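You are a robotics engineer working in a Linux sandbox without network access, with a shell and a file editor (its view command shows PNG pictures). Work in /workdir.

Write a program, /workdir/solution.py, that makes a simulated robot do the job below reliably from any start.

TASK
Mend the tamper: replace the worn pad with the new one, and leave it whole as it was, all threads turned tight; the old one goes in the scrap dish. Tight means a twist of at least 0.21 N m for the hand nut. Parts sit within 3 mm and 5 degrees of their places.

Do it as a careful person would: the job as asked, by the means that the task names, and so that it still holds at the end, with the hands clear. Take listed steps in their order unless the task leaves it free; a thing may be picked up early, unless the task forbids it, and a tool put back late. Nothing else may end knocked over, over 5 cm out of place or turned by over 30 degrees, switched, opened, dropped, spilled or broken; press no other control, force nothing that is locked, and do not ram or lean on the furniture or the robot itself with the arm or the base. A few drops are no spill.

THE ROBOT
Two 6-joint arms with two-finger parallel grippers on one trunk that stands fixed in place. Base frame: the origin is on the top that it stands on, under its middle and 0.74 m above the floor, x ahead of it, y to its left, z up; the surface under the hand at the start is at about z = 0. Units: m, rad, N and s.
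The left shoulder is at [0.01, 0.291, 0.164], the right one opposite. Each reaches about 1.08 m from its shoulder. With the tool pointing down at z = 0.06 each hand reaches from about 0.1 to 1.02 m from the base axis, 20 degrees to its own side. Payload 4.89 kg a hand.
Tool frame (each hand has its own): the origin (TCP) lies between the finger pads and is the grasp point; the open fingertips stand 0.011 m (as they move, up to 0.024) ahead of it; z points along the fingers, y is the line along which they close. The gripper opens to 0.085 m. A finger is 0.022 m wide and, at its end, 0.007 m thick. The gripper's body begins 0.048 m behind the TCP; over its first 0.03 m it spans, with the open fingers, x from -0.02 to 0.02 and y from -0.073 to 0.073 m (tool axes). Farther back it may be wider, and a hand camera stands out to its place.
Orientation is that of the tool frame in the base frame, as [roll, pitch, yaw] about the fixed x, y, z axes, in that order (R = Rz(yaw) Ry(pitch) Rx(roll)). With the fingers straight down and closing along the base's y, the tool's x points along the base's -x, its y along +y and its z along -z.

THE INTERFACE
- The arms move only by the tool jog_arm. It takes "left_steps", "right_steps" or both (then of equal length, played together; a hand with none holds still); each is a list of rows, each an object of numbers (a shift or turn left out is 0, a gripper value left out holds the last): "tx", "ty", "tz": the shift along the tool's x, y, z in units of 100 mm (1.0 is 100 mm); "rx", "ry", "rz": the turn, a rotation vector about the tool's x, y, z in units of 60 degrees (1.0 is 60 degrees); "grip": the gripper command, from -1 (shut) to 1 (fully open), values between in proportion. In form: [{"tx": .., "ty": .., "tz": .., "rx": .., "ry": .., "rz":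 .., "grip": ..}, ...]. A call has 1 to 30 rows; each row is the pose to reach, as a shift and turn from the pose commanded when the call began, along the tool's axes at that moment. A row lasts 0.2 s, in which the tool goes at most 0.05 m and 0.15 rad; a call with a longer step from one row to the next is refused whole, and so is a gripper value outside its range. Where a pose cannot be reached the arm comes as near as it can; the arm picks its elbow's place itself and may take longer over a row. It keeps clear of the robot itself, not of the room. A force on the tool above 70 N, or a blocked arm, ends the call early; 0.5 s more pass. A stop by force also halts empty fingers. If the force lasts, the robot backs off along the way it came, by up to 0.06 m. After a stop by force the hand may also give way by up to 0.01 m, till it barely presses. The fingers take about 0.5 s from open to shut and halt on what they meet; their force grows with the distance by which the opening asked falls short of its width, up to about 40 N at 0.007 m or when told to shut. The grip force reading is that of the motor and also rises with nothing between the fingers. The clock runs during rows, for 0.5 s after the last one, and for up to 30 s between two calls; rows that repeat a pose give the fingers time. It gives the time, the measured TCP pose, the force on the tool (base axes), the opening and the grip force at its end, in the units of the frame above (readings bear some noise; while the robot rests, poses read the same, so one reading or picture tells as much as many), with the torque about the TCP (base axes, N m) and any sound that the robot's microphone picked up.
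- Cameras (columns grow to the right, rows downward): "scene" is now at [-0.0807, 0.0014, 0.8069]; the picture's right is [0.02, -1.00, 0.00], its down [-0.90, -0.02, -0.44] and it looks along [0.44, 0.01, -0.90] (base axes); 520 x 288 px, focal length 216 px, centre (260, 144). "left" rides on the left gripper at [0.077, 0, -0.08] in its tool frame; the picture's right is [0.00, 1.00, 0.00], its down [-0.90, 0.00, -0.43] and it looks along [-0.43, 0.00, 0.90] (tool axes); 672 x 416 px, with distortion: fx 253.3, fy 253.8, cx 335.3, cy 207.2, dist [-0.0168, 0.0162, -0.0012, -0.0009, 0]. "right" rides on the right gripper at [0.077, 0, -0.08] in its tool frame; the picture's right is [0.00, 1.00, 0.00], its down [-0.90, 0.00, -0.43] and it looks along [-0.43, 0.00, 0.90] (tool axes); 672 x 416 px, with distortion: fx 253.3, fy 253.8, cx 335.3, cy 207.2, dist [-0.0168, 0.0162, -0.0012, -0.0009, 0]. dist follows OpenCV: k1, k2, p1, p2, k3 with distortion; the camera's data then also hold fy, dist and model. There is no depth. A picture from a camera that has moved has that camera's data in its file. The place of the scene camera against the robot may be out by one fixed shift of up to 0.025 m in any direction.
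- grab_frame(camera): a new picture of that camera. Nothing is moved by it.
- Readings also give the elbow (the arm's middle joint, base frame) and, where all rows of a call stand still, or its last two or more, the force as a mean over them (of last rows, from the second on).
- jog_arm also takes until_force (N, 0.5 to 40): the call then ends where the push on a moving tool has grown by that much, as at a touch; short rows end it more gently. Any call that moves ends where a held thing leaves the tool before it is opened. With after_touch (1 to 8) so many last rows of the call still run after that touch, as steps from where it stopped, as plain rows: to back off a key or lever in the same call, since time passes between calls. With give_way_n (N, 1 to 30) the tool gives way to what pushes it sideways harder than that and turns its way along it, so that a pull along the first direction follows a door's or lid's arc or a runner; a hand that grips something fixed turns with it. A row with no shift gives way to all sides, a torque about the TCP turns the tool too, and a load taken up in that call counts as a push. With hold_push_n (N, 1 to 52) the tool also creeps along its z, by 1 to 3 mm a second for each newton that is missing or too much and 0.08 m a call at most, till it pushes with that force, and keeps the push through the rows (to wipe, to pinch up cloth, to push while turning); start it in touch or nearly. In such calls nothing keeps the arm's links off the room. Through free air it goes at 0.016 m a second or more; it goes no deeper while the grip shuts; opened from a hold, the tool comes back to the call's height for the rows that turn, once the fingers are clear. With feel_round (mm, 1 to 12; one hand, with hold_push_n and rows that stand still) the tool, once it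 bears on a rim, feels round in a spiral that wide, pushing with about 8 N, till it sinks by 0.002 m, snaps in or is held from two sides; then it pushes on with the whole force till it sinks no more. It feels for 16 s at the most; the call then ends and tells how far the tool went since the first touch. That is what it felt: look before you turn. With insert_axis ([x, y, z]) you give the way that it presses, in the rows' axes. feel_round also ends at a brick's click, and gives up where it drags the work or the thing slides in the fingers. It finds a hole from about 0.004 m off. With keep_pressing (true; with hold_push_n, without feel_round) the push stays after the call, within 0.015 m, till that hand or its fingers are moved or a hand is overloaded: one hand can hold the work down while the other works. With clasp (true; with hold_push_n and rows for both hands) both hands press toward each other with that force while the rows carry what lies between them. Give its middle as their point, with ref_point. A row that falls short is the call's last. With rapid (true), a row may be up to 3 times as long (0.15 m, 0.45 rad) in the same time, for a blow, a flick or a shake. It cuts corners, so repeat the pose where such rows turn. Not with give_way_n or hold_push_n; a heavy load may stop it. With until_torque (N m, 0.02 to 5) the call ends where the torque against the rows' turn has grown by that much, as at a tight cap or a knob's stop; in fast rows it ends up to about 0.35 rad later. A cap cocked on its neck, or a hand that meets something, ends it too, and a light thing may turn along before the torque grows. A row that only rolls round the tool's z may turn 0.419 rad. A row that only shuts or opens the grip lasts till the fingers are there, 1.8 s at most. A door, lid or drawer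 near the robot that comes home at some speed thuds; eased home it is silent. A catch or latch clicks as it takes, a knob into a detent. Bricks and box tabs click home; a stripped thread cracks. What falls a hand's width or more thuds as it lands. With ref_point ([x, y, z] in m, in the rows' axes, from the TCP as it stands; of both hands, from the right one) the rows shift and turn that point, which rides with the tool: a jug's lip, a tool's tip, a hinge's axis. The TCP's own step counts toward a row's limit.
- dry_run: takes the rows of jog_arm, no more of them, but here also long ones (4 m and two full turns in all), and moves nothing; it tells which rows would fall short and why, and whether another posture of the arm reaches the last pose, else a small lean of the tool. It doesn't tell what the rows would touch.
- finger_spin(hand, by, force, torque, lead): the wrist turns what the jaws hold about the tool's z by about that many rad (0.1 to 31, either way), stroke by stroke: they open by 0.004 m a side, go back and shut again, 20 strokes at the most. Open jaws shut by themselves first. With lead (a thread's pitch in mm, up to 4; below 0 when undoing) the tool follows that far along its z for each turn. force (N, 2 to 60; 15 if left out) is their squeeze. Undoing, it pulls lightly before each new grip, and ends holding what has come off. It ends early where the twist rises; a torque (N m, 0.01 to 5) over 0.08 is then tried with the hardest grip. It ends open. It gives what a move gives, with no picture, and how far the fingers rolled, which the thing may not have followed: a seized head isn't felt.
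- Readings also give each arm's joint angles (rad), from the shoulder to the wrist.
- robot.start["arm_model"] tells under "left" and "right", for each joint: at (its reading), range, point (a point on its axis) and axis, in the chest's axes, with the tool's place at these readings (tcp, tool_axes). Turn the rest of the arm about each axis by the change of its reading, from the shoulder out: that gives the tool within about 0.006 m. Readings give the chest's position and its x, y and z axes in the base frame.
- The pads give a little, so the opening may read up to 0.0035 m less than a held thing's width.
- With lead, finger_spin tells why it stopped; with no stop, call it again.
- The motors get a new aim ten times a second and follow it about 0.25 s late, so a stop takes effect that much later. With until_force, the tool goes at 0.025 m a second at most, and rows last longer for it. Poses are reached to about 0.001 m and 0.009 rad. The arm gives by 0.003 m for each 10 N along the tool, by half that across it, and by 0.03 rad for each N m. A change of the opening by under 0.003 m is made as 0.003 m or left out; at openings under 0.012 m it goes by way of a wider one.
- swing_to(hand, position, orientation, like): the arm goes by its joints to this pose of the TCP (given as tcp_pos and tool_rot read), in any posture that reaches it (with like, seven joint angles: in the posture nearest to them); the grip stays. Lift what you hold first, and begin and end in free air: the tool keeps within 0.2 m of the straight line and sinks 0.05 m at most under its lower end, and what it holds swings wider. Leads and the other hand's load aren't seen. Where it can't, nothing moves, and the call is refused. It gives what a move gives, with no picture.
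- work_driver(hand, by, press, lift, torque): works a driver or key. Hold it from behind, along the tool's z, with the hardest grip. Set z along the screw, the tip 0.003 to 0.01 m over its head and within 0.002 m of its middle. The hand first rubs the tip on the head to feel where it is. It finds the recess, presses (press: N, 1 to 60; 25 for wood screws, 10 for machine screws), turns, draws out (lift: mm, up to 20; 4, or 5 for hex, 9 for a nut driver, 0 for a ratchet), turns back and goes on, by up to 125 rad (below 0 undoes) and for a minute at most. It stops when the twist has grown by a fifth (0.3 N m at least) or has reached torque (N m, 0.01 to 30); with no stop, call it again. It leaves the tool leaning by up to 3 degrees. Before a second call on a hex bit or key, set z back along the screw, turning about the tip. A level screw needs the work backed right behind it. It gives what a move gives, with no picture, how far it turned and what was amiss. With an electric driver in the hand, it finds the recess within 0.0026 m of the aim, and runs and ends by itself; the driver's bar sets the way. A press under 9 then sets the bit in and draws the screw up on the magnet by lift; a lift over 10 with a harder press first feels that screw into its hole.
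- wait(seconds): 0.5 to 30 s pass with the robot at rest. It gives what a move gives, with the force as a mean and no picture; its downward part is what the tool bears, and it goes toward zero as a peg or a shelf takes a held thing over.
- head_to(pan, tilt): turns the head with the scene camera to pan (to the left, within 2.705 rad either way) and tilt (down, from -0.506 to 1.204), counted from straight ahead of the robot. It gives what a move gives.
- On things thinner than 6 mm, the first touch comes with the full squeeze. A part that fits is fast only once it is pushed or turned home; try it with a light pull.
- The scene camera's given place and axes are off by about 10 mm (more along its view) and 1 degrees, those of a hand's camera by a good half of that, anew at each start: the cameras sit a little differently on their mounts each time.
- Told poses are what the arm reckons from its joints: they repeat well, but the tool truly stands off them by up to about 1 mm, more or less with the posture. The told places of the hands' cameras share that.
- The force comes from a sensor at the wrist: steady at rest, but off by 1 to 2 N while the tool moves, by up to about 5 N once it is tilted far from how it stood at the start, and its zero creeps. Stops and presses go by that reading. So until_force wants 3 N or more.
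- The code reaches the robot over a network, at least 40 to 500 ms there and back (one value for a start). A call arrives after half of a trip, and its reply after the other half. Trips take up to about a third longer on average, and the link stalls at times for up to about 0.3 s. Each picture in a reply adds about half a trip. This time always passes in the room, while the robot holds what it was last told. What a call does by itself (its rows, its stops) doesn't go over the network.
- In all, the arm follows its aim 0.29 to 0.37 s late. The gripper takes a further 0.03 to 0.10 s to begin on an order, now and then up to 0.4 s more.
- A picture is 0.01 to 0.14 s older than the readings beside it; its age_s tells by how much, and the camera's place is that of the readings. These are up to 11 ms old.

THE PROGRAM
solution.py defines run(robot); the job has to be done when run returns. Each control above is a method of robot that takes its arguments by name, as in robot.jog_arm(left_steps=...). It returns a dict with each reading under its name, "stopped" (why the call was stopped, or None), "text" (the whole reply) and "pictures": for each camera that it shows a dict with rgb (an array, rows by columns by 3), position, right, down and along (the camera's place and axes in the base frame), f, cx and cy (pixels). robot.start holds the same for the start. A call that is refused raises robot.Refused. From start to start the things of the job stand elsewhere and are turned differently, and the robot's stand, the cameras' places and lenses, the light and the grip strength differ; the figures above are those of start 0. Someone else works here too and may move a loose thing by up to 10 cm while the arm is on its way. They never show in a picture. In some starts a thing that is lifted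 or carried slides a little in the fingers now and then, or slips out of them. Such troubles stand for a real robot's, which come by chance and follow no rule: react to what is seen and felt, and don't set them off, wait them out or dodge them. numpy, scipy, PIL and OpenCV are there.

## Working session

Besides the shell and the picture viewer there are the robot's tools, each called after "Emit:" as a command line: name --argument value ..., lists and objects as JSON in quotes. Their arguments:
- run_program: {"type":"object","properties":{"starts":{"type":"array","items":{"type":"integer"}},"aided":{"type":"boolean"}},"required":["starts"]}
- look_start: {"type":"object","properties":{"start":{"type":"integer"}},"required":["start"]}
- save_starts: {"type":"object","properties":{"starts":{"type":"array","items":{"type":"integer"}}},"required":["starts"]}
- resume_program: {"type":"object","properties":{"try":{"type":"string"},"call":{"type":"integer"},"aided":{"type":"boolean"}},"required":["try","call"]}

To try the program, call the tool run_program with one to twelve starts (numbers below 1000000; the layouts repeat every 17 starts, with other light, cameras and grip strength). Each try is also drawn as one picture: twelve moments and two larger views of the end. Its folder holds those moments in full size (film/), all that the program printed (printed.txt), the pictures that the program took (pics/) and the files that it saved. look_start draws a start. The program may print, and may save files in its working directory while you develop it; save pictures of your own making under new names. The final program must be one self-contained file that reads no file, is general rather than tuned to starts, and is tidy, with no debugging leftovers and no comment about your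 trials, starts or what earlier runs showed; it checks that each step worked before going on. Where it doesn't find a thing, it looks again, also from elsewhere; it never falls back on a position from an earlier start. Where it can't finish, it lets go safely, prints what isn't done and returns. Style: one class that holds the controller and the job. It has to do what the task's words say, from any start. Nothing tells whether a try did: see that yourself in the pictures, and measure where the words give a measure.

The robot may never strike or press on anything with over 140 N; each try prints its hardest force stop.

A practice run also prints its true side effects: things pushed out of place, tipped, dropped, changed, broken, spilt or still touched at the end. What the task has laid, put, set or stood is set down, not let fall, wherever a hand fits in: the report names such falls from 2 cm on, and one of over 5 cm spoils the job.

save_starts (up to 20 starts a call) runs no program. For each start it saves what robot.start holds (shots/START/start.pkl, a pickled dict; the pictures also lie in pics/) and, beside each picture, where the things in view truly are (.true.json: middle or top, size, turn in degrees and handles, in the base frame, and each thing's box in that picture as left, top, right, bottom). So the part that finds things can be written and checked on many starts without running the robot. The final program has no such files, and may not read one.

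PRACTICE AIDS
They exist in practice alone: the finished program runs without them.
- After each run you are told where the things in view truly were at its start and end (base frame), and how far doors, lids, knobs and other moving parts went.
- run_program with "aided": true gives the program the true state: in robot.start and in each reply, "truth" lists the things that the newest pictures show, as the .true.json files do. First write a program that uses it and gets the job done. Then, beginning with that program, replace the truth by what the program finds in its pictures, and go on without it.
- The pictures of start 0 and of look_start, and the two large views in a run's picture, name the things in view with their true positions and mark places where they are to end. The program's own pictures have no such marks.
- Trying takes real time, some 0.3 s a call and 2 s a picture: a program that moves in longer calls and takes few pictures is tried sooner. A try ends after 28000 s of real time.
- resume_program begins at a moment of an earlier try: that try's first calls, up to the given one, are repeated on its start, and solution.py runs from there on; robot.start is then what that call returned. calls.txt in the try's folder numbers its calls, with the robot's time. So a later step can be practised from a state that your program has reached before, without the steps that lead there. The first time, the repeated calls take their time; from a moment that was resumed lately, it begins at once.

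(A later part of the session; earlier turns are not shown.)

```bash
cd /workdir; cat src/a_head.py src/b0_init.py
```

```text
"""Mend the tamper: take it apart, swap the worn pad for the new one, and build it up again.

Every thing is modelled by a few boxes and cylinders. The models are fitted to the outlines in the
hand cameras' pictures, and the arm's ways are planned round them. Poses are 4 x 4 matrices in the
base frame; units are m, rad, N and N m.
"""
from functools import cache
from itertools import chain, compress, islice, pairwise, product
from types import SimpleNamespace as Record

import cv2
import numpy as np
from numpy.linalg import inv, norm
from scipy.linalg import eigvalsh
from scipy.optimize import least_squares
from scipy.spatial.distance import cdist
from scipy.spatial.transform import Rotation

PI = np.pi
UP = np.array([0.0, 0.0, 1.0])
SIDE = {'left': 1, 'right': -1}
X, Y, Z, ROLL, PITCH, YAW = range(6)

# Mixes of red, green and blue in which a thing stands out from the grey table.
RED = np.array([0.5, -1.0, 0.5])
YELLOW = np.array([0.0, 1.0, -1.0])
BLUE = np.array([-0.6, 0.0, 0.6])
LIGHT = np.array([0.33, 0.33, 0.33])
PAPER = np.array([0.5, 0.5, -0.5])
BROWN = np.array([[0.0, 1.7, -1.7], [1.5, -1.95, 0.45]])  # yellower than red, and redder than yellow

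# The table, seen from above, as cells.
CELL = 0.004
BACK = 0.72  # the wall is no nearer than this
PLAN = np.stack(np.meshgrid(np.arange(-0.1, 0.86, CELL), np.arange(-0.6, 0.72, CELL), indexing='ij'), -1)

STUDS = (-0.135, 0.135)
SEATS = (-0.084, -0.028, 0.028, 0.084)
STUD_TOP = 0.118
DISH_FLOOR = 0.004
THREAD_LENGTH = 0.008
LEAD = 0.00125 / (2 * PI)  # how far a nut goes for each radian
SNUG, TIGHT = 0.22, 0.4  # twists that end a stroke on a nut
FIRM = 0.3  # the twist that a nut must be found to bear; 0.21 would do

PINCH = 0.0127  # how far ahead of the TCP the fingers bear on a part
PLAY, LEAST_PLAY = 0.018, 0.006  # how much wider than a part the fingers open
SLIDE = 0.009  # a part that touches the table no more than this too early has slid in the fingers
ROLL_LIMIT = 2.95
LEANS = (0.0, 0.3, 0.55, 0.8, -0.4, 1.15)
TURNS = np.arange(-6, 6) * PI / 6
LOOK_HEIGHT = 0.24
STATIONS = ((0.42, 0.2), (0.42, -0.2), (0.32, 0.0), (0.52, 0.4), (0.52, -0.4), (0.54, 0.0))
PERCHES = (0.006, 0.02, 0.04, 0.06, 0.08, 0.1)  # heights at which a fallen part is looked for
TRIES = 12


def frame(x=0.0, y=0.0, z=0.0, roll=0.0, pitch=0.0, yaw=0.0):
    pose = np.eye(4)
    pose[:3, :3] = Rotation.from_euler('xyz', [roll, pitch, yaw]).as_matrix()
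    pose[:3, 3] = x, y, z
    return pose


def carry(pose, points):
    """Points given in a pose's own frame, in the frame that the pose (or each of many) is given in."""
    return points @ np.swapaxes(pose[..., :3, :3], -1, -2) + pose[..., None, :3, 3]


def tool_pose(x, y, z, heading, lean=0.0):
    """Fingers down, the camera toward heading; a lean lifts the camera's side."""
    return frame(x, y, z, PI, -lean, heading)


def raised(pose, by=0.0, to=-np.inf):
    return frame(z=max(by, to - pose[2, 3])) @ pose


def heading_of(pose):
    return np.arctan2(-pose[0, 1], pose[1, 1])


def box(length, width, bottom, top, colour=None, at=np.eye(4), filled=True):
    """A box. With a colour, its outline is looked for; if it is not filled, it is only an outline."""
    half = np.array([length, width, top - bottom]) / 2
    return Record(pose=at @ frame(z=(bottom + top) / 2), half=half, round=False, colour=colour, filled=filled,
                  corners=half * list(product((-1, 1), repeat=3)))


def drum(diameter, bottom, top, colour=None, at=np.eye(4), filled=True):
    solid = box(diameter, diameter, bottom, top, colour, at, filled)
    solid.round = True
    solid.corners = solid.half * [(np.cos(a), np.sin(a), end) for a in np.arange(48) * PI / 24 for end in (-1, 1)]
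    return solid


def holes(diameter, height, colour, places=(0.0,)):
    return [drum(diameter, height, height, -colour, frame(x), filled=False) for x in places]


def thing(name, solids, tilts=(0.0,), round=False, width=None, pinch=None, good_fit=0.43):
    """A model. It can rest at any of its tilts; a part is gripped across its width at the height pinch."""
    return Record(name=name, solids=solids, tilts=tilts, round=round, width=width, pinch=pinch,
                  good_fit=good_fit, pose=None, home=None, on_tamper=None)


def plate_model():
    solids = [box(0.319, 0.0897, 0, 0.015, -LIGHT), box(0.2356, 0.0642, 0.015, 0.022, BLUE)]
    for x in STUDS:
        solids += [drum(0.02, 0.015, 0.052, at=frame(x)), drum(0.009, 0.052, STUD_TOP, at=frame(x))]
    return thing('tamper', solids, good_fit=0.28)


def nut_model():
    solids = [drum(0.0297, 0.0067, 0.017, RED), drum(0.016, 0, 0.0067), *holes(0.0078, 0.017, RED)]
    return thing('hand nut', solids, (0.0, 0.77, PI / 2, PI), True, 0.03, 0.0133)


def spacer_model():
    solids = [drum(0.022, 0, 0.024, YELLOW), *holes(0.011, 0.024, LIGHT)]
    return thing('spacer', solids, (0.0, PI / 2), True, 0.022, 0.015)


def pad_model(name, colour):
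    solids = [drum(0.0435, 0.0186, 0.0187, colour, filled=False), drum(0.044, 0, 0.0187), drum(0.014, 0.0187, 0.061)]
    return thing(name, solids, (0.0, 1.93), True, 0.014, 0.042)


def top_bar_model():
    solids = [box(0.304, 0.03, 0.0139, 0.014, LIGHT, filled=False), box(0.304, 0.03, 0, 0.014),
              *holes(0.0104, 0.014, LIGHT, STUDS)]
    return thing('top bar', solids, width=0.03, pinch=0.0133)


def guide_bar_model():
    solids = [box(0.304, 0.03, 0, 0.012, YELLOW), *holes(0.0092, 0.012, YELLOW, STUDS),
              *holes(0.015, 0.012, YELLOW, SEATS)]
    return thing('guide bar', solids, width=0.03, pinch=0.0128)


def dish_model():
    solids = [box(0.139, 0.1095, 0, 0.026, RED, filled=False), box(0.139, 0.1095, 0, DISH_FLOOR)]
    for side in (-1, 1):
        solids += [box(0.004, 0.1095, 0, 0.026, at=frame(x=side * 0.0675)),
                   box(0.139, 0.004, 0, 0.026, at=frame(y=side * 0.0528))]
    return thing('scrap dish', solids)


def leaflet_model():
    return thing('leaflet', [box(0.42, 0.002, 0, 0.305, PAPER, frame(y=-0.096, roll=-0.518)),
                             box(0.42, 0.002, 0, 0.268, at=frame(y=0.096, roll=0.152)),
                             box(0.42, 0.19, 0, 0.001)], good_fit=0.28)


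def robot_model(shoulders):
    solids = [drum(0.11, 0, 0.12), box(0.2, 0.08, 0.05, 0.8, at=frame(-0.07))]
    for x, y, z in shoulders:
        solids += [drum(0.16, 0, 0.1, at=frame(x, y)), drum(0.13, 0.1, z + 0.08, at=frame(x, y))]
    return thing('robot', solids)


def upright(item):
    return item.pose[2, 2] > 0.95


def on_end(item):
    """Whether a thing is round and has its axis plumb, so that its heading does not matter."""
    return item.round and abs(item.pose[2, 2]) > 0.95


def askew(part):
    """Whether a part lies any other way than in its place on the tamper or upright on the table."""
    return part.on_tamper is None and (part.pose[2, 3] > 0.001 or part.pose[2, 2] < 0.9999)


def stances(part):
    """The tilts at which a part may be set down: upright and, for one that has toppled, on its side."""
    return [0.0] if upright(part) else [0.0, max(tilt for tilt in part.tilts if tilt < PI)]


def colour_of(item, solid):
    """The colour in which a solid's outline shows, if any. A toppled part shows as a whole."""
    if item.round and not upright(item):
        return item.solids[0].colour if solid.filled else None
    return solid.colour


def bounds(item, pose):
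    corners = np.vstack([carry(pose @ solid.pose, solid.corners) for solid in item.solids])
    return corners.min(0), corners.max(0)


def resting(item, tilt, height=0.0):
    """The pose in which a thing, tilted so far, rests at this height above the origin."""
    low, high = bounds(item, frame(pitch=tilt))
    return frame(-(low[0] + high[0]) / 2, z=height - low[2], pitch=tilt)


def distance(points, things):
    """How far each point is from the nearest of the things, 0.15 m at most; below 0 inside of one."""
    flat = points.reshape(-1, 3)
    low, high = flat.min(0), flat.max(0)
    nearest = np.full(len(flat), 0.15)
    for item in things:
        for solid in item.solids:
            pose = item.pose @ solid.pose
            middle = pose[:3, 3]
            if not solid.filled or norm(middle - middle.clip(low, high)) > norm(solid.half) + 0.15:
                continue
            x, y, z = np.abs(pose[:3, :3].T @ (flat - middle).T)
            if solid.round:
                out = np.array([np.hypot(x, y) - solid.half[0], z - solid.half[2]])
            else:
                out = np.array([x, y, z]) - solid.half[:, None]
            nearest = np.minimum(nearest, norm(out.clip(0), axis=0) + out.max(0).clip(None, 0))
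    return nearest.reshape(points.shape[:-1])


def hidden(points, eye, things):
    """Whether one of the things stands between each point and the eye."""
    result = np.zeros(len(points), bool)
    for item in things:
        for solid in item.solids:
            if not solid.filled:
                continue
            half = solid.half - 0.0004
            back = inv(item.pose @ solid.pose)
            start = carry(back, points)
            way = carry(back, eye[None]) - start + 1e-12
            enter, leave = np.sort([(-half - start) / way, (half - start) / way], 0)
            if solid.round:
                square = (way[:, :2] ** 2).sum(1)
                nearest = -(way * start)[:, :2].sum(1) / square
                chord = np.sqrt((nearest ** 2 - ((start[:, :2] ** 2).sum(1) - half[0] ** 2) / square).clip(0))
                enter[:, 0], leave[:, 0] = nearest - chord, nearest + chord
            result |= enter.max(1).clip(0) < leave.min(1).clip(None, 1)
    return result


def gripper_balls(gap):
    """The gripper with its camera as balls (x, y, z, radius) in the tool frame."""
    tip = 0.024 - 0.013 * (gap / 0.085) ** 2.2
    balls = [(0, 0, z, 0.04) for z in (-0.095, -0.135, -0.175)]
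    balls += [(0.078, 0, -0.1, 0.032), (0.05, 0, -0.125, 0.03), (-0.04, 0, -0.097, 0.023)]
    for side in (-1, 1):
        balls += [(x, side * (gap / 2 + 0.004), tip - z, 0.0055)
                  for x in (-0.0065, 0, 0.0065) for z in np.arange(0.0045, 0.04, 0.007)]
        balls += [(0, side * (gap / 2 + 0.016), tip - 0.046, 0.017), (0, side * (gap / 3 + 0.026), tip - 0.068, 0.021),
                  (0, side * 0.036, -0.08, 0.024)]
    return np.array(balls)


def load_balls(part):
    """A part as balls (x, y, z, radius) in its own frame."""
    balls = []
    for solid in part.solids:
        radius = solid.half[1]
        ends = np.diag(solid.half - radius)[solid.half.argmax()]
        if solid.filled:
            for share in np.linspace(-1, 1, 1 + int(np.ceil(2 * norm(ends) / radius))):
                balls.append([*solid.pose[:3, 3] + share * ends, radius])
    return np.array(balls)


def plausible(item, pose, others, views):
    """Whether a thing can lie in a pose: outside of the others, and at rest on the table or on a level one of them."""
    if item.width and (pose[0, 3] > BACK - 0.04 or not any(coloured(item, pose, others, view) for view in views)):
        return False
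    middle = carry(pose, item.solids[0].pose[None, :3, 3])
    balls = load_balls(item)
    level = [other for other in others if other.name not in ('leaflet', 'robot')]
    nearest = (distance(carry(pose, balls[:, :3]), level) - balls[:, 3]).min()
    foot = bounds(item, pose)[0][2]
    rests = foot < 0.005 and np.abs(np.arccos(pose[2, 2].clip(-1, 1)) - item.tilts).min() < 0.1
    return distance(middle, others)[0] > 0.004 and foot > -0.005 and (rests or nearest < 0.012)


def camera_of(view):
    return view.told @ view.mount


def project(view, points, remount=np.eye(4)):
    """The pixels at which a view shows points; remount is a trial change of the camera's seat."""
    local = carry(inv(camera_of(view) @ remount), points)
    depth = np.where(local[..., 2] > 0.005, local[..., 2], np.nan)
    x, y = local[..., 0] / depth, local[..., 1] / depth
    k1, k2, p1, p2, k3 = view.dist
    r2 = x * x + y * y
    radial = 1 + r2 * (k1 + r2 * (k2 + r2 * k3))
    bent = np.stack([x * radial + 2 * p1 * x * y + p2 * (r2 + 2 * x * x),
                     y * radial + 2 * p2 * x * y + p1 * (r2 + 2 * y * y)], -1)
    return bent * view.focal + view.centre


def colours_at(view, pixels):
    """The colours at a table of pixels; not a number outside of the picture."""
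    where = np.nan_to_num(pixels, nan=-9).clip(-9, 9999).astype(np.float32)
    return cv2.remap(view.rgb, where, None, cv2.INTER_LINEAR, borderValue=(np.nan,) * 3)


def strength(colours, mix):
    """How much the colours have of a mix, or of the weakest of several."""
    return np.minimum.reduce([colours @ row for row in np.atleast_2d(mix).astype(np.float32)])


def coloured(part, pose, others, view):
    """Whether a view shows a part's own colour where the part would be in this pose, with no other thing in front."""
    solid = next(solid for solid in part.solids if solid.filled)
    points = carry(pose @ solid.pose, 0.7 * solid.corners)
    shown = strength(colours_at(view, project(view, points)[None])[0] - 1, part.solids[0].colour) > 0.1
    return shown.mean() > 0.25 and (shown & ~hidden(points, camera_of(view)[:3, 3], others)).mean() > 0.25


def from_above(view, height):
    """The view as a plan of the table, true for all that lies at this height."""
    return colours_at(view, project(view, np.dstack([PLAN, np.full(PLAN.shape[:2], height)])))


def walk_round(corners, flat, count):
    """Evenly spread points on the outline that corners have when they are seen at the places flat.

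    Also gives, for each point, one just ahead of it.
    """
    hull = cv2.convexHull(flat.astype(np.float32), returnPoints=False).ravel()
    hull = np.append(hull, hull[0])
    run = np.append(0, norm(np.diff(np.arctan(flat[hull]), axis=0), axis=1).cumsum())
    count = count or int(np.clip(run[-1] / 0.008, 16, 160))
    stations = (np.arange(count) + 0.5) * run[-1] / count
    return [np.stack([np.interp(stations + lead, run, axis) for axis in corners[hull].T], -1)
            for lead in (0, run[-1] * 1e-4)]


def outward(points, ahead):
    step = ahead[:, :2] - points[:, :2]
    return step[:, ::-1] * (1, -1) / norm(step, axis=1, keepdims=True)


def find_edges(view, colour, pixels, normals, reach):
    """How far along each normal the colour falls off most steeply; not a number where it does not."""
    steps = np.arange(-reach - 1, reach + 1.01, 0.25)
    profile = strength(colours_at(view, pixels[:, None] + steps[:, None] * normals[:, None]), colour)
    fall = np.nan_to_num(profile[:, :-6] - profile[:, 6:])
    fall = (fall[:, :-2] + fall[:, 1:-1] + fall[:, 2:]) / 3
    best = fall.argmax(1)
    inner = best.clip(1, fall.shape[1] - 2)
    before, peak, after = (fall[np.arange(len(fall)), inner + shift] for shift in (-1, 0, 1))
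    offset = steps[inner + 4] + 0.125 * (before - after) / np.minimum(before - 2 * peak + after, -1e-9)
    return np.where((best == inner) & (peak > 0.06), offset, np.nan)


def likely_poses(things, view, turns):
    """Shifts and turns on the table that lay the things' outlines on colour steps in the view, best first."""
    plan_at = cache(lambda centimetres: from_above(view, centimetres / 100))
    score = np.zeros((len(turns), *PLAN.shape[:2]), np.float32)
    for item in things:
        for solid in item.solids:
            colour = colour_of(item, solid)
            if colour is None or solid.half[2] == 0:
                continue
            corners = carry(item.pose @ solid.pose, solid.corners)
            points, ahead = walk_round(corners, corners[:, :2], 12 if solid.round else 28)
            probes = points[:, None, :2] + outward(points, ahead)[:, None] * [[-0.005], [0.006]]
            for point, probe in zip(points, probes):
                low, high = corners[:, 2].min(), corners[:, 2].max()
                if high - low > 0.1:
                    low = high = point[2]
                inside, foot, top = (strength(plan_at(round(z * 100)), colour) for z in ((low + high) / 2, low, high))
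                outside = np.fmin(foot, top)
                for sheet, turn in zip(score, turns):
                    near, far = np.rint(-probe @ frame(yaw=turn)[:2, :2].T / CELL).astype(int)
                    sheet += np.fmax(np.roll(inside, near, (0, 1)) - np.roll(outside, far, (0, 1)), 0).clip(0, 0.2)
    best = cv2.GaussianBlur(score.max(0), (3, 3), 0.6)
    for _ in range(30):
        cell = np.unravel_index(best.argmax(), best.shape)
        best[norm(PLAN - PLAN[cell], axis=-1) < 0.03] = 0
        yield frame(*PLAN[cell], yaw=turns[score[:, cell[0], cell[1]].argmax()])


class Mender:
    """The controller and the job. A step that goes wrong raises RuntimeError and is tried again."""

    def __init__(self, robot):
        self.robot = robot
        self.reading = start = robot.start
        self.hand = 'left'  # the hand at work; the other one is parked
        self.held = None
        self.grasp = None  # the held part's pose in the tool frame
        self.view = None  # the newest one
        self.setback = None  # what went wrong last, till the hand has got clear of it
        self.failures = 0  # in the step at hand
        self.caution = {}  # the guard for long moves, once the hand has struck something in that step
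        self.chance = np.random.default_rng(0)
        self.grey = {}
        self.mount = {hand: np.eye(4) for hand in SIDE}  # how each camera sits off its told place
        self.calibrated = set()
        self.camera_to_tool = {hand: inv(self.camera_pose(start['pictures'][hand])) @ self.tool(hand) for hand in SIDE}
        self.shoulder = {hand: np.add(start['chest position'], start['arm_model'][hand]['point'][0]) for hand in SIDE}
        self.parking = {hand: tool_pose(0.5, 0.2 * side, 0.8, PI, -1.0) for hand, side in SIDE.items()}
        self.bare = None
        self.reserved = {}

        self.body = robot_model(self.shoulder.values())
        self.body.pose = np.eye(4)
        self.tamper, self.dish, self.leaflet = plate_model(), dish_model(), leaflet_model()
        self.new_pad = pad_model('new pad', LIGHT)
        self.pads = [self.mounted(pad_model('pad', LIGHT), x, 0.015) for x in SEATS]
        self.guide_bar = self.mounted(guide_bar_model(), 0, 0.052)
        self.spacers = [self.mounted(spacer_model(), x, 0.064) for x in STUDS]
        self.top_bar = self.mounted(top_bar_model(), 0, 0.088)
        self.nuts = [self.mounted(nut_model(), x, 0.102) for x in STUDS]
        self.parts = [self.new_pad, *self.pads, self.guide_bar, *self.spacers, self.top_bar, *self.nuts]

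    # What is where

    @staticmethod
    def mounted(part, x, z):
        part.home = part.on_tamper = frame(x, 0, z)
        return part

    def known(self):
        return [item for item in (self.body, self.tamper, self.dish, self.leaflet, *self.parts) if item.pose is not None]

    def put(self, item, pose):
        """Note where a thing is. The parts on the tamper go where the tamper goes."""
        item.pose = pose
        for part in self.parts:
            if part.on_tamper is not None:
                part.pose = None if self.tamper.pose is None else self.tamper.pose @ part.on_tamper

    def seat(self, part, on_tamper):
        part.on_tamper = on_tamper
        self.put(self.tamper, self.tamper.pose)

    def dropped_in(self, part):
        """Where on the tamper a part comes to rest that is let go above its place."""
        return raised(part.home, THREAD_LENGTH if part.name == 'hand nut' else 0)

    def lose(self):
        """Note that the held part has fallen: into its place if it was on its way in or out, else on the table."""
        part, self.held = self.held, None
        low = part.pose[2, 3] < STUD_TOP + 0.005
        part.pose = frame(*part.pose[:2, 3], yaw=heading_of(part.pose))
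        if low and part.home is not None and norm((self.tamper.pose @ part.home - part.pose)[:2, 3]) < 0.005:
            self.seat(part, self.dropped_in(part))
        return RuntimeError(f'the {part.name} slipped out of the fingers')

    def hands(self):
        """The hands that may take over."""
        return [self.hand] if self.held else list(SIDE)

    def read(self, name, hand=None):
        return self.reading[f'{hand or self.hand}_{name}']

    def tool(self, hand=None):
        return frame(*self.read('tcp_pos', hand), *self.read('tool_rot', hand))
```

```bash
cd /workdir; cat src/b_vision.py src/c_plan.py
```

```text
    # Seeing

    def look(self):
        """A view from the working hand's camera, with its colours set against those of the table."""
        picture = self.robot.grab_frame(camera=self.hand)['pictures'][self.hand]
        rgb = np.asarray(picture['rgb'], np.float32)
        if self.hand not in self.grey:
            level = rgb.mean(2)
            self.grey[self.hand] = np.median(rgb[(level > 40) & (level < 200) & (np.ptp(rgb, axis=2) < 0.3 * level)], 0)
        told = self.camera_pose(picture)
        self.view = Record(rgb=rgb / self.grey[self.hand], told=told, tool=told @ self.camera_to_tool[self.hand],
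                           mount=self.mount[self.hand], calibrated=self.hand in self.calibrated,
                           gap=self.read('finger_gap'), focal=(picture['f'], picture.get('fy', picture['f'])),
                           centre=(picture['cx'], picture['cy']), dist=picture.get('dist', np.zeros(5)))
        if self.held:
            self.held.pose = self.view.tool @ self.grasp
        return self.view

    @staticmethod
    def camera_pose(picture):
        pose = frame(*picture['position'])
        axes = np.array([picture['right'], picture['down'], picture['along']]).T
        pose[:3, :3] = Rotation.from_matrix(axes).as_matrix()
        return pose

    def in_sight(self, view, points):
        """Which of the points lie in the picture, hidden neither by the gripper nor by a known thing."""
        pixels = project(view, points)
        seen = ((pixels > 4) & (pixels < np.array(view.rgb.shape[1::-1]) - 5)).all(1)
        eye = camera_of(view)[:3, 3]
        rays = (points - eye) / norm(points - eye, axis=1, keepdims=True)
        balls = gripper_balls(view.gap)
        balls = balls[balls[:, 0] < 0.04]
        offsets = carry(view.tool, balls[:, :3]) - eye
        along = (rays @ offsets.T).clip(0, norm(points - eye, axis=1, keepdims=True))
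        seen &= (norm(offsets - along[..., None] * rays[:, None], axis=2) > balls[:, 3] + 0.001).all(1)
        things = [Record(solids=item.solids, pose=view.tool @ inv(self.view.tool) @ item.pose)
                  if item is self.held else item for item in self.known()]
        return seen & ~hidden(points, eye, things)

    def trace(self, things, view, reach):
        """The things' outline points in sight: place, pixel and normal of the edge found within reach, direction."""
        traced, eye = [np.zeros((0, 10))], camera_of(view)[:3, 3]
        for item in things:
            for solid in item.solids:
                colour = colour_of(item, solid)
                corners = carry(item.pose @ solid.pose, solid.corners)
                local = carry(inv(camera_of(view)), corners)
                if colour is None or local[:, 2].min() < 0.01:
                    continue
                points, ahead = walk_round(corners, local[:, :2] / local[:, 2:], None)
                pixels = project(view, points)
                normals = outward(pixels, project(view, ahead))
                span = np.ceil(np.clip(reach * view.focal[0] / local[:, 2].mean(), 2, 30))
                offsets = find_edges(view, colour, pixels, normals, span)
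                directions = (ahead - points) / norm(ahead - points, axis=1, keepdims=True)
                alike = [other for other in item.solids if other is not solid and colour_of(item, other) is colour]
                merged = hidden(2 * points - eye, eye, [Record(solids=alike, pose=item.pose)])
                traced.append(np.hstack([points, pixels + offsets[:, None] * normals, normals, directions])[~merged])
        traced = np.vstack(traced)
        return traced[self.in_sight(view, traced[:, :3])]

    def fit(self, things, views, slack, free, calibrate):
        """Move the things as one, in the ways that are free, till their outlines meet the views' edges.

        With calibrate, the camera's seat on the hand is fitted too. Gives the share of the outlines that was met.
        """
        free = [*free, *range(6, 12)] if calibrate else free
        scale = np.array([1, 1, 1, 20, 20, 20, 1, 1, 1, 2, 2, 2])[free] * 0.01

        def changes(values):
            full = np.zeros(12)
            full[free] = values * scale
            return axes @ frame(*full[:6]) @ inv(axes), frame(*full[6:])

        def misses(values):
            move, remount = changes(values)
            return np.concatenate([((project(view, carry(move, t[:, :3]), remount) - t[:, 3:5]) * t[:, 5:7]).sum(1)
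                                   for view, t in zip(views, traces)] + [values])

        for reach in slack * np.array([1, 0.6, 0.3, 0.1, 0]):
            axes = frame(*(things[0].pose @ things[0].solids[0].pose)[:3, 3], yaw=heading_of(things[0].pose))
            traces = [t[np.isfinite(t[:, 3])] for t in (self.trace(things, view, reach) for view in views)]
            solution = least_squares(misses, np.zeros(len(free)), loss='cauchy', f_scale=0.5 + 150 * reach, max_nfev=12)
            move, remount = changes(solution.x)
            self.put(things[0], move @ things[0].pose)
            views[0].mount[:] = views[0].mount @ remount
        return self.agreement(things, views)

    def agreement(self, things, views, unseen=0.0):
        """The share of the things' outlines in sight that lies on edges, in the direction where that is least.

        Where next to nothing is in sight, it comes to the value unseen.
        """
        in_sight, met = 2 * np.eye(2), 2 * np.eye(2) * unseen
        for view in views:
            t = self.trace(things, view, 0)
            on_edge = norm(project(view, t[:, :3]) - t[:, 3:5], axis=1) < 1.1
            in_sight += t[:, 7:9].T @ t[:, 7:9]
            met += t[on_edge, 7:9].T @ t[on_edge, 7:9]
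        return eigvalsh(met, in_sight)[0]

    def with_nuts(self, item):
        return [item] + [nut for nut in self.nuts if item is self.tamper and nut.on_tamper is not None]

    def refine(self, item, views, slack=0.006, calibrate=False, perched=False):
        """Fit a thing; it keeps its pose unless the views bear out the new one. If perched, its height is open."""
        before = item.pose
        free = [X, Y, Z] if perched else [X, Y]
        if not on_end(item):
            free += [PITCH, YAW] if perched else [YAW]
        quality = self.fit(self.with_nuts(item), views, slack, free, calibrate)
        if quality < item.good_fit and not calibrate:
            self.put(item, before)
        return quality

    def guesses(self, item, views, heights, others):
        """Put a thing, by turns, in the poses at these heights that the views make likely and the others leave open."""
        middle = -PI / 2 if item.pose is None else heading_of(item.pose)
        leaning = sorted({*item.tilts, 0.5, PI / 2}) if item.round else item.tilts
        lies = [(height, tilt) for height in heights for tilt in (leaning if height else item.tilts)]
        for (height, tilt), view in product(lies, views):
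            rest = resting(item, tilt, height)
            self.put(item, rest)
            turns = [0.0] if on_end(item) else TURNS if item.round else middle + np.arange(-30, 30) * PI / 60
            rests = [frame(yaw=turn) @ rest for turn in TURNS[::2]] if turns is TURNS else [rest]
            poses = (place @ rest for place in likely_poses(self.with_nuts(item), view, turns) for rest in rests)
            poses = (pose for pose in poses if plausible(item, pose, others, [view]))
            for pose in islice(poses, 24 if item.round else 5):
                self.put(item, pose)
                yield height

    def recognise(self, item, views):
        """Search views for a thing: on the table, then (a part, in two views) on other things. Tells if it is there."""
        last, mount = item.pose, views[0].mount.copy()
        others = [other for other in self.known() if other is not item and (item.width or other.on_tamper is None)]
        in_depth = item.width and len(views) > 1
        best, found = item.good_fit + (0.17 if in_depth else 0.25), None
        for height in self.guesses(item, views, (0.0, *PERCHES) if in_depth else [0.0], others):
            if height and best > 0.8:
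                break
            quality = self.refine(item, views, 0.012, not views[0].calibrated, height > 0)
            quality += 0.1 * upright(item) - 0.05 * (height > 0)
            views[0].mount[:] = mount
            if quality > best and plausible(item, item.pose, others, views):
                best, found = quality, item.pose
        self.put(item, last if found is None else found)
        return found is not None

    def look_from(self, poses):
        """The view from the handiest of these tool poses, each with its cost; none if the arms get to none."""
        options = [(cost, hand, pose) for cost, pose in poses for hand in self.hands()]
        if self.approach((hand, [pose]) for hand, pose in self.ranked(options, self.read('finger_gap'))):
            yield self.look()

    def lookouts(self, item):
        """Go to either side of where a thing was last, and give the view from each."""
        for x, y, _ in [] if item.pose is None else carry(item.pose, np.array([[0, 0.08, 0], [0, -0.08, 0]])):
            yield from self.look_from((lean, tool_pose(x, y, 0.3, turn, lean)) for turn in TURNS for lean in (0, 0.45))

    def overviews(self, item):
        """Go from one high station to the next, the nearest to the thing first, and give the view from each."""
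        near = STATIONS[0] if item.pose is None else item.pose[:2, 3]
        for x, y in sorted(STATIONS, key=lambda station: norm(np.subtract(station, near))):
            yield from self.look_from([(0, tool_pose(x, y, 0.38, PI, 0.45))])

    def find(self, item, views=()):
        """Find a thing anew: in one of the views at hand, else in fresh ones from near by and from high up.

        A part that seems to lie askew or far off gets a closer look from both sides.
        A part that is nowhere else may have dropped into its place on the tamper; the fingers will tell.
        """
        fresh = pairwise(chain(self.lookouts(item), self.overviews(item)))
        for group in chain(zip(views), fresh):
            if self.recognise(item, group):
                far = len(group) > 1 and max(norm((view.tool - item.pose)[:2, 3]) for view in group) > 0.18
                if not item.width or not (far or askew(item)):
                    return
                closer = list(self.lookouts(item))
                if closer and self.recognise(item, closer if len(closer) > 1 else [*closer, group[-1]]):
                    return
        if item.home is None:
            raise RuntimeError(f'the {item.name} is nowhere to be seen')
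        self.seat(item, self.dropped_in(item))

    def map_table(self, views):
        """Mark the cells where some view shows the bare table."""
        bare = np.zeros(PLAN.shape[:2], np.uint8)
        for view in views:
            plan = cv2.blur(np.nan_to_num(from_above(view, 0)), (2, 2))
            level = plan.mean(2)
            bare |= (level > 0.45) & (level < 1.8) & (np.ptp(plan, axis=2) < 0.13 * level)
        self.bare = cv2.erode(cv2.medianBlur(bare, 5), np.ones((7, 7))).astype(bool)

    # Planning

    def arm(self, hand, poses):
        """For each tool pose: balls round the arm's links, the wrist's roll, and whether the arm can take it."""
        side, shoulder = SIDE[hand], self.shoulder[hand]
        axis = poses[:, :3, 2]
        wrist = poses[:, :3, 3] - 0.242 * axis
        x, y, _ = (wrist - shoulder).T
        radius = np.hypot(x, y).clip(0.134)
        azimuth = np.arctan2(y, x) + side * np.arcsin(0.1333 / radius)
        ahead = np.stack([np.cos(azimuth), np.sin(azimuth), 0 * azimuth], 1)
        inward = side * np.cross(ahead, UP)
        link = side * np.cross(inward, axis)
        link /= norm(link, axis=1, keepdims=True)
        forearm_end = wrist - 0.1 * link - 0.127 * inward
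        reach, rise = ((forearm_end - shoulder) * ahead).sum(1), forearm_end[:, 2] - shoulder[2]
        span = np.hypot(reach, rise)
        slope = np.arctan2(rise, reach) + np.arccos(((0.425 ** 2 + span ** 2 - 0.392 ** 2) / (0.85 * span)).clip(-1, 1))
        elbow = shoulder + 0.425 * (np.cos(slope)[:, None] * ahead + np.sin(slope)[:, None] * UP)
        centres = ([shoulder + out * inward for out in (0.07, 0.11, 0.15)]
                   + [shoulder + 0.138 * inward + share * (elbow - shoulder) for share in (0.2, 0.4, 0.6, 0.8, 1)]
                   + [elbow + share * (forearm_end - elbow) for share in (0.25, 0.5, 0.75, 1)]
                   + [wrist - 0.1 * link, wrist])
        roll = np.arctan2((poses[:, :3, 1] * link).sum(1), -(poses[:, :3, 0] * link).sum(1))
        able = (radius > 0.228) & (span < 0.805) & (np.abs(roll) < ROLL_LIMIT) & (axis[:, 2] < -0.3)
        return Record(centres=np.stack(centres, 1), radii=np.array([0.08] * 3 + [0.06] * 11), roll=roll, able=able)

    def clearance(self, hand, poses, gap, skip=None, laden=False):
        """For each tool pose, the room left round the arm, the gripper and, if laden, the held part."""
        poses = np.asarray(poses)
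        things = [item for item in self.known() if item is not skip and item is not self.held]
        arm = self.arm(hand, poses)
        other = next(name for name in SIDE if name != hand)
        parked = self.arm(other, self.parking[other][None])
        balls = gripper_balls(gap)
        if laden and self.held:
            load = load_balls(self.held)
            balls = np.vstack([balls, np.hstack([carry(self.grasp, load[:, :3]), load[:, 3:]])])
        centres, radii = carry(poses, balls[:, :3]), balls[:, 3]
        links = np.hstack([arm.centres[:, :7], parked.centres.repeat(len(poses), 0)])
        apart = norm(centres[:, :, None] - links[:, None], axis=3) - np.append(arm.radii[:7], parked.radii)
        over_table = np.where(radii > 0.01, centres[..., Z], np.inf)
        room = np.minimum.reduce([distance(centres, things), apart.min(2), over_table, BACK - centres[..., X]]) - radii
        things = [item for item in things if item is not self.body]
        arm_room = np.minimum.reduce([distance(arm.centres, things), arm.centres[..., Z], BACK - arm.centres[..., X]])
        return np.where(arm.able, np.hstack([room, arm_room - arm.radii]).min(1), -1)

    def line(self, hand, start, end, step=0.04):
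        """Tool poses, a row apart, straight from start to end; the wrist rolls the way round that is open to it."""
        normal = np.cross(start[:3, 2], end[:3, 2])
        swing = normal * np.arctan2(norm(normal), start[:3, 2] @ end[:3, 2]) / max(norm(normal), 1e-9)
        twist = heading_of((Rotation.from_rotvec(swing).as_matrix() @ start[:3, :3]).T @ end[:3, :3])
        shift = end[:3, 3] - start[:3, 3]
        for turn in (twist, twist - np.copysign(2 * PI, twist)):
            count = int(np.ceil(max(norm(shift) / step, np.hypot(norm(swing), turn) / 0.125, 1)))
            share = np.arange(1, count + 1)[:, None] / count
            poses = np.tile(np.eye(4), (count, 1, 1))
            poses[:, :3, :3] = (Rotation.from_rotvec(share * swing).as_matrix() @ start[:3, :3]
                                @ Rotation.from_rotvec(share * turn * UP).as_matrix())
            poses[:, :3, 3] = start[:3, 3] + share * shift
            if np.abs(np.diff(self.arm(hand, np.array([start, *poses])).roll)).max() < PI:
                break
        return list(poses)

    def route(self, hand, start, end):
        """Tool poses from start to end that keep clear of everything, or None."""
        gap = self.read('finger_gap', hand)
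        at_start, at_end = self.clearance(hand, [start, end], gap, laden=True)
        if at_end < 0:
            return None
        ways = [[]]
        for height in (0.19, 0.28, 0.42):
            first, last = raised(start, to=height), raised(end, to=height)
            ways.append([first, last])
            for pose in (first, last):
                ways.append([first, frame(*(0.34, 0.05 * SIDE[hand]) - pose[:2, 3]) @ pose, last])
        best, most = None, 0.004
        for way in ways:
            legs = [(a, b) for a, b in pairwise([start, *way, end]) if not np.allclose(a, b)] or [(start, end)]
            poses = [pose for a, b in legs for pose in (*self.line(hand, a, b), b)][:-1]
            passed = [pose for a, b in legs for pose in self.line(hand, a, b, 0.012)]
            room = self.clearance(hand, passed, gap, laden=True).min()
            if room > min(0.012, at_start, at_end) - 0.002:
                return poses
            if room > most:
                best, most = poses, room
        return best

    def ranked(self, options, gap, skip=None):
        """Those options (cost, hand, tool pose) that are clear, as (hand, tool pose), the handiest first.

        When a step keeps failing, chance gets a say in the order, so that other ways are tried.
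        """
        scored, whim = [], 0.7 * np.clip(self.failures - 1, 0, 2)
        for hand in SIDE:
            own = [(cost, pose) for cost, name, pose in options if name == hand]
            if not own:
                continue
            costs, poses = map(np.array, zip(*own))
            room = self.clearance(hand, poses, gap, skip)
            rolls = self.arm(hand, np.array([self.tool(hand), *poses])).roll
            far = norm(poses[:, :3, 3] - self.shoulder[hand], axis=1)
            costs = (costs + 60 * (0.015 - room).clip(0) + 0.08 * np.abs(rolls[1:] - rolls[0]) + 0.04 * np.abs(rolls[1:])
                     + 6 * (far - 0.68).clip(0) + 6 * (0.28 - far).clip(0) + 0.5 * (hand != self.hand))
            costs += whim * (self.chance.random() + self.chance.random(len(costs)))
            scored += [(cost, hand, pose) for cost, pose, free in zip(costs, poses, room) if free > 0.001]
        return [(hand, pose) for _, hand, pose in sorted(scored, key=lambda entry: entry[0])]

    def grips(self, part, gap):
        """Tool poses that grip a part with the fingers closing level, each with its cost."""
        if on_end(part):
            headings = heading_of(self.tamper.pose) + TURNS
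        else:
            headings = heading_of(part.pose) + np.array([0, PI])
        x, y, z = carry(part.pose, part.pinch * UP[None])[0]
        balls = gripper_balls(gap)
        for heading, lean, higher in product(headings, LEANS, (0, 0.004) if askew(part) else (0,)):
            least = 0.0025 + 0.01 * np.cos(lean) + 0.011 * abs(np.sin(lean))
            pose = tool_pose(x, y, max(z, least) + higher, heading, lean) @ frame(z=-PINCH)
            if (distance(carry(pose, balls[:, :3]), [part]) > balls[:, 3]).all():
                yield 2.5 * abs(lean) + 200 * higher, pose

    def spots(self, part, near):
        """Upright poses for a part on the bare table, well clear of all else, each with its cost; best first."""
        turns = [0.0] if part.round else TURNS
        cells = PLAN[::6, ::6].reshape(-1, 2)
        cells = cells[(cells[:, 0] > 0.1) & (cells[:, 0] < 0.62) & (np.abs(cells[:, 1]) < 0.45)]
        poses = np.repeat([frame(yaw=heading_of(part.pose) + turn) for turn in turns], len(cells), 0)
        poses[:, :2, 3] = np.tile(cells, (len(turns), 1))
        balls = load_balls(part)[::2]
        points = carry(poses, balls[:, :3])
        others = [item for item in self.known() if item is not part]
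        others += [ghost for name, ghost in self.reserved.items() if name != part.name]
        room = (distance(points, others) - balls[:, 3]).min(1)
        index = np.rint((points[..., :2] - PLAN[0, 0]) / CELL).astype(int).clip(0, np.array(PLAN.shape[:2]) - 1)
        usable = (room > 0.018) & self.bare[index[..., 0], index[..., 1]].all(1)
        cramped = (0.3 - cdist(poses[:, :2, 3], [shoulder[:2] for shoulder in self.shoulder.values()])).clip(0).sum(1)
        cramped += (0.18 - norm(poses[:, :2, 3], axis=1)).clip(0)
        costs = (3 * norm(poses[:, :2, 3] - near[:2, 3], axis=1) + 15 * (0.055 - room).clip(0) + 15 * cramped
                 + 0.15 * np.abs(np.repeat(turns, len(cells))))
        return [(costs[i], poses[i]) for i in costs.argsort() if usable[i]]

    def places(self, part, target, tilt):
        """Poses in which a part may end on the tamper, in the dish or (with no target) on the table, with costs.

        A part that is laid on its side on the table is left with room to take it again from its top end.
        """
        if target is self.tamper:
            places = [(0, target.pose @ part.home)]
        elif target is self.dish:
            places = [(40 * abs(x), target.pose @ frame(x, 0, DISH_FLOOR)) for x in (0, 0.025, -0.025)]
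        else:
            places = self.spots(part, part.pose if part.home is None else self.tamper.pose @ part.home)
            places = places[:12] + places[12:400:12]
        places = [(cost, pose @ frame(yaw=turn)) for cost, pose in places for turn in (TURNS if part.round else [0])]
        if places and tilt and target is None:
            regrips = [pose @ tool_pose(0.02, 0, 0.03, PI, max(LEANS)) for _, pose in places]
            room = np.maximum(*(self.clearance(hand, regrips, part.width + PLAY, part) for hand in SIDE))
            places = compress(places, room > 0.005)
        rest = resting(part, tilt)
        return [(cost + 4 * tilt, pose @ rest) for cost, pose in places]

    def stroke(self, hand, pose, sense):
        """How far the wrist can roll round the nut at this tool pose, clockwise or (sense -1) the other way."""
        nut = min(self.nuts, key=lambda nut: norm(nut.pose[:3, 3] - pose[:3, 3]))
        poses = [raised(pose, 0.003) @ frame(yaw=sense * 0.19 * step) for step in range(31)]
        clear = self.clearance(hand, poses, nut.width + PLAY, nut) > 0.002
        return 0.19 * max(np.append(clear, False).argmin() - 1, 5)

    def for_turning(self, options, sense):
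        """Those options that are plumb and leave room to turn a nut; the shorter the stroke, the higher the cost."""
        options = [(self.stroke(hand, pose, sense), hand, pose) for _, hand, pose in options if pose[2, 2] < -0.999]
        return [(-0.8 * stroke, hand, pose) for stroke, hand, pose in options if stroke > 1.8]
```

```bash
cd /workdir; cat src/d_move.py
```

```text
    # Moving

    def jog(self, rows, **guard):
        """Play rows on the working hand. Tells whether the guard (until_force or the like) stopped them."""
        rows = [{key: float(value) for key, value in row.items()} for row in rows]
        self.reading = self.robot.jog_arm(**{f'{self.hand}_steps': rows}, **guard)
        if self.held:
            self.held.pose = self.tool() @ self.grasp
            if abs(self.read('finger_gap') - self.held.width) > 0.004:
                raise self.lose()
        stopped = self.reading['stopped']
        if stopped and not guard:
            self.caution = dict(until_force=15)
            raise RuntimeError(stopped)
        return bool(stopped)

    @staticmethod
    def aimed(pose):
        """A pose's orientation in whole steps of the arm's aim, which goes by half degrees."""
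        angles = Rotation.from_matrix(pose[:3, :3]).as_euler('xyz', degrees=True)
        return Rotation.from_euler('xyz', np.round(2 * angles) / 2, degrees=True)

    def rows_to(self, poses):
        """Rows for tool poses, in whole steps of the arm's aim; a long turn goes on past half a circle."""
        back = self.aimed(self.tool()).inv()
        rows, turn = [], np.zeros(3)
        for pose in poses:
            shift = back.apply(np.round(pose[:3, 3] - self.read('tcp_pos'), 3))
            short = (back * self.aimed(pose)).as_rotvec()
            long = short * (1 - 2 * PI / max(norm(short), 1e-9))
            turn = long if norm(long - turn) < norm(short - turn) else short
            rows.append(dict(zip(('tx', 'ty', 'tz', 'rx', 'ry', 'rz'), map(float, (*shift * 10, *turn * 3 / PI)))))
        return rows

    def follow(self, poses, **guard):
        """Go through tool poses and come to rest at the last. Tells whether the guard stopped the move."""
        poses = [*poses, poses[-1]]
        for first in range(0, len(poses), 23):
            if self.jog(self.rows_to(poses[first:first + 23]), **guard):
                return True
        if not guard and norm(self.tool()[:3, 3] - poses[-1][:3, 3]) > 0.008:
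            raise RuntimeError('the arm fell short of its aim')
        return False

    def move(self, pose, step=0.04, **guard):
        return self.follow(self.line(self.hand, self.tool(), pose, step), **guard)

    def settle(self, pose):
        """Go to a pose in free air, as exactly as the arm's steps allow."""
        self.move(pose)
        for _ in range(2):
            if max(abs(value) for value in self.rows_to([pose])[0].values()) > 1e-4:
                self.follow([pose])

    def rise(self, by, step=0.04, **guard):
        """Go straight up or down from the pose last asked for, keeping any strain to the side as it is."""
        count = int(abs(by) / step) + 1
        shift = self.aimed(self.tool()).inv().apply(UP * round(by, 3) * 10)
        rows = [dict(zip(('tx', 'ty', 'tz'), shift * i / count)) for i in range(1, count + 1)]
        return self.jog(rows + rows[-1:], **guard)

    def roll(self, angle, ahead, step=0.41, **guard):
        """Roll the wrist clockwise by angle while going ahead along the fingers."""
        count = int(abs(angle) / step) + 1
        rows = [dict(rz=share * angle * 3 / PI, tz=share * ahead * 10) for share in np.arange(1, count + 1) / count]
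        if count > 29:
            return self.roll(angle / 2, ahead / 2, step, **guard) or self.roll(angle / 2, ahead / 2, step, **guard)
        return self.jog(rows + rows[-1:], **guard)

    def set_gap(self, gap):
        self.jog([dict(grip=min(gap / 0.0425 - 1, 1))])

    def height(self):
        return self.read('tcp_pos')[2]

    def park(self):
        here, there = self.tool(), self.parking[self.hand]
        if not np.allclose(here, there, atol=0.02):
            self.follow(self.route(self.hand, here, there) or self.line(self.hand, here, there))

    def switch_to(self, hand):
        if hand != self.hand:
            self.park()
            self.hand = hand

    def in_reach(self, poses):
        """Whether the robot itself finds these tool poses, one after the other, in reach."""
        stride = len(poses) // 28 + 1
        try:
            reply = self.robot.dry_run(**{f'{self.hand}_steps': self.rows_to(poses[::-1][::stride][::-1])})
        except self.robot.Refused:
            return False
        return 'fall short' not in reply['text']

    def approach(self, plans):
        """Take the first plan (hand, tool poses) that can be carried out, go to its first pose and give its poses."""
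        for hand, poses in islice(plans, 24):
            way = self.route(hand, self.tool(hand), poses[0])
            if way is not None:
                self.switch_to(hand)
                if self.in_reach(way + poses[1:]):
                    if self.follow(way, **self.caution):
                        raise RuntimeError(f'the {hand} hand met something on its way')
                    return poses
        return None
```

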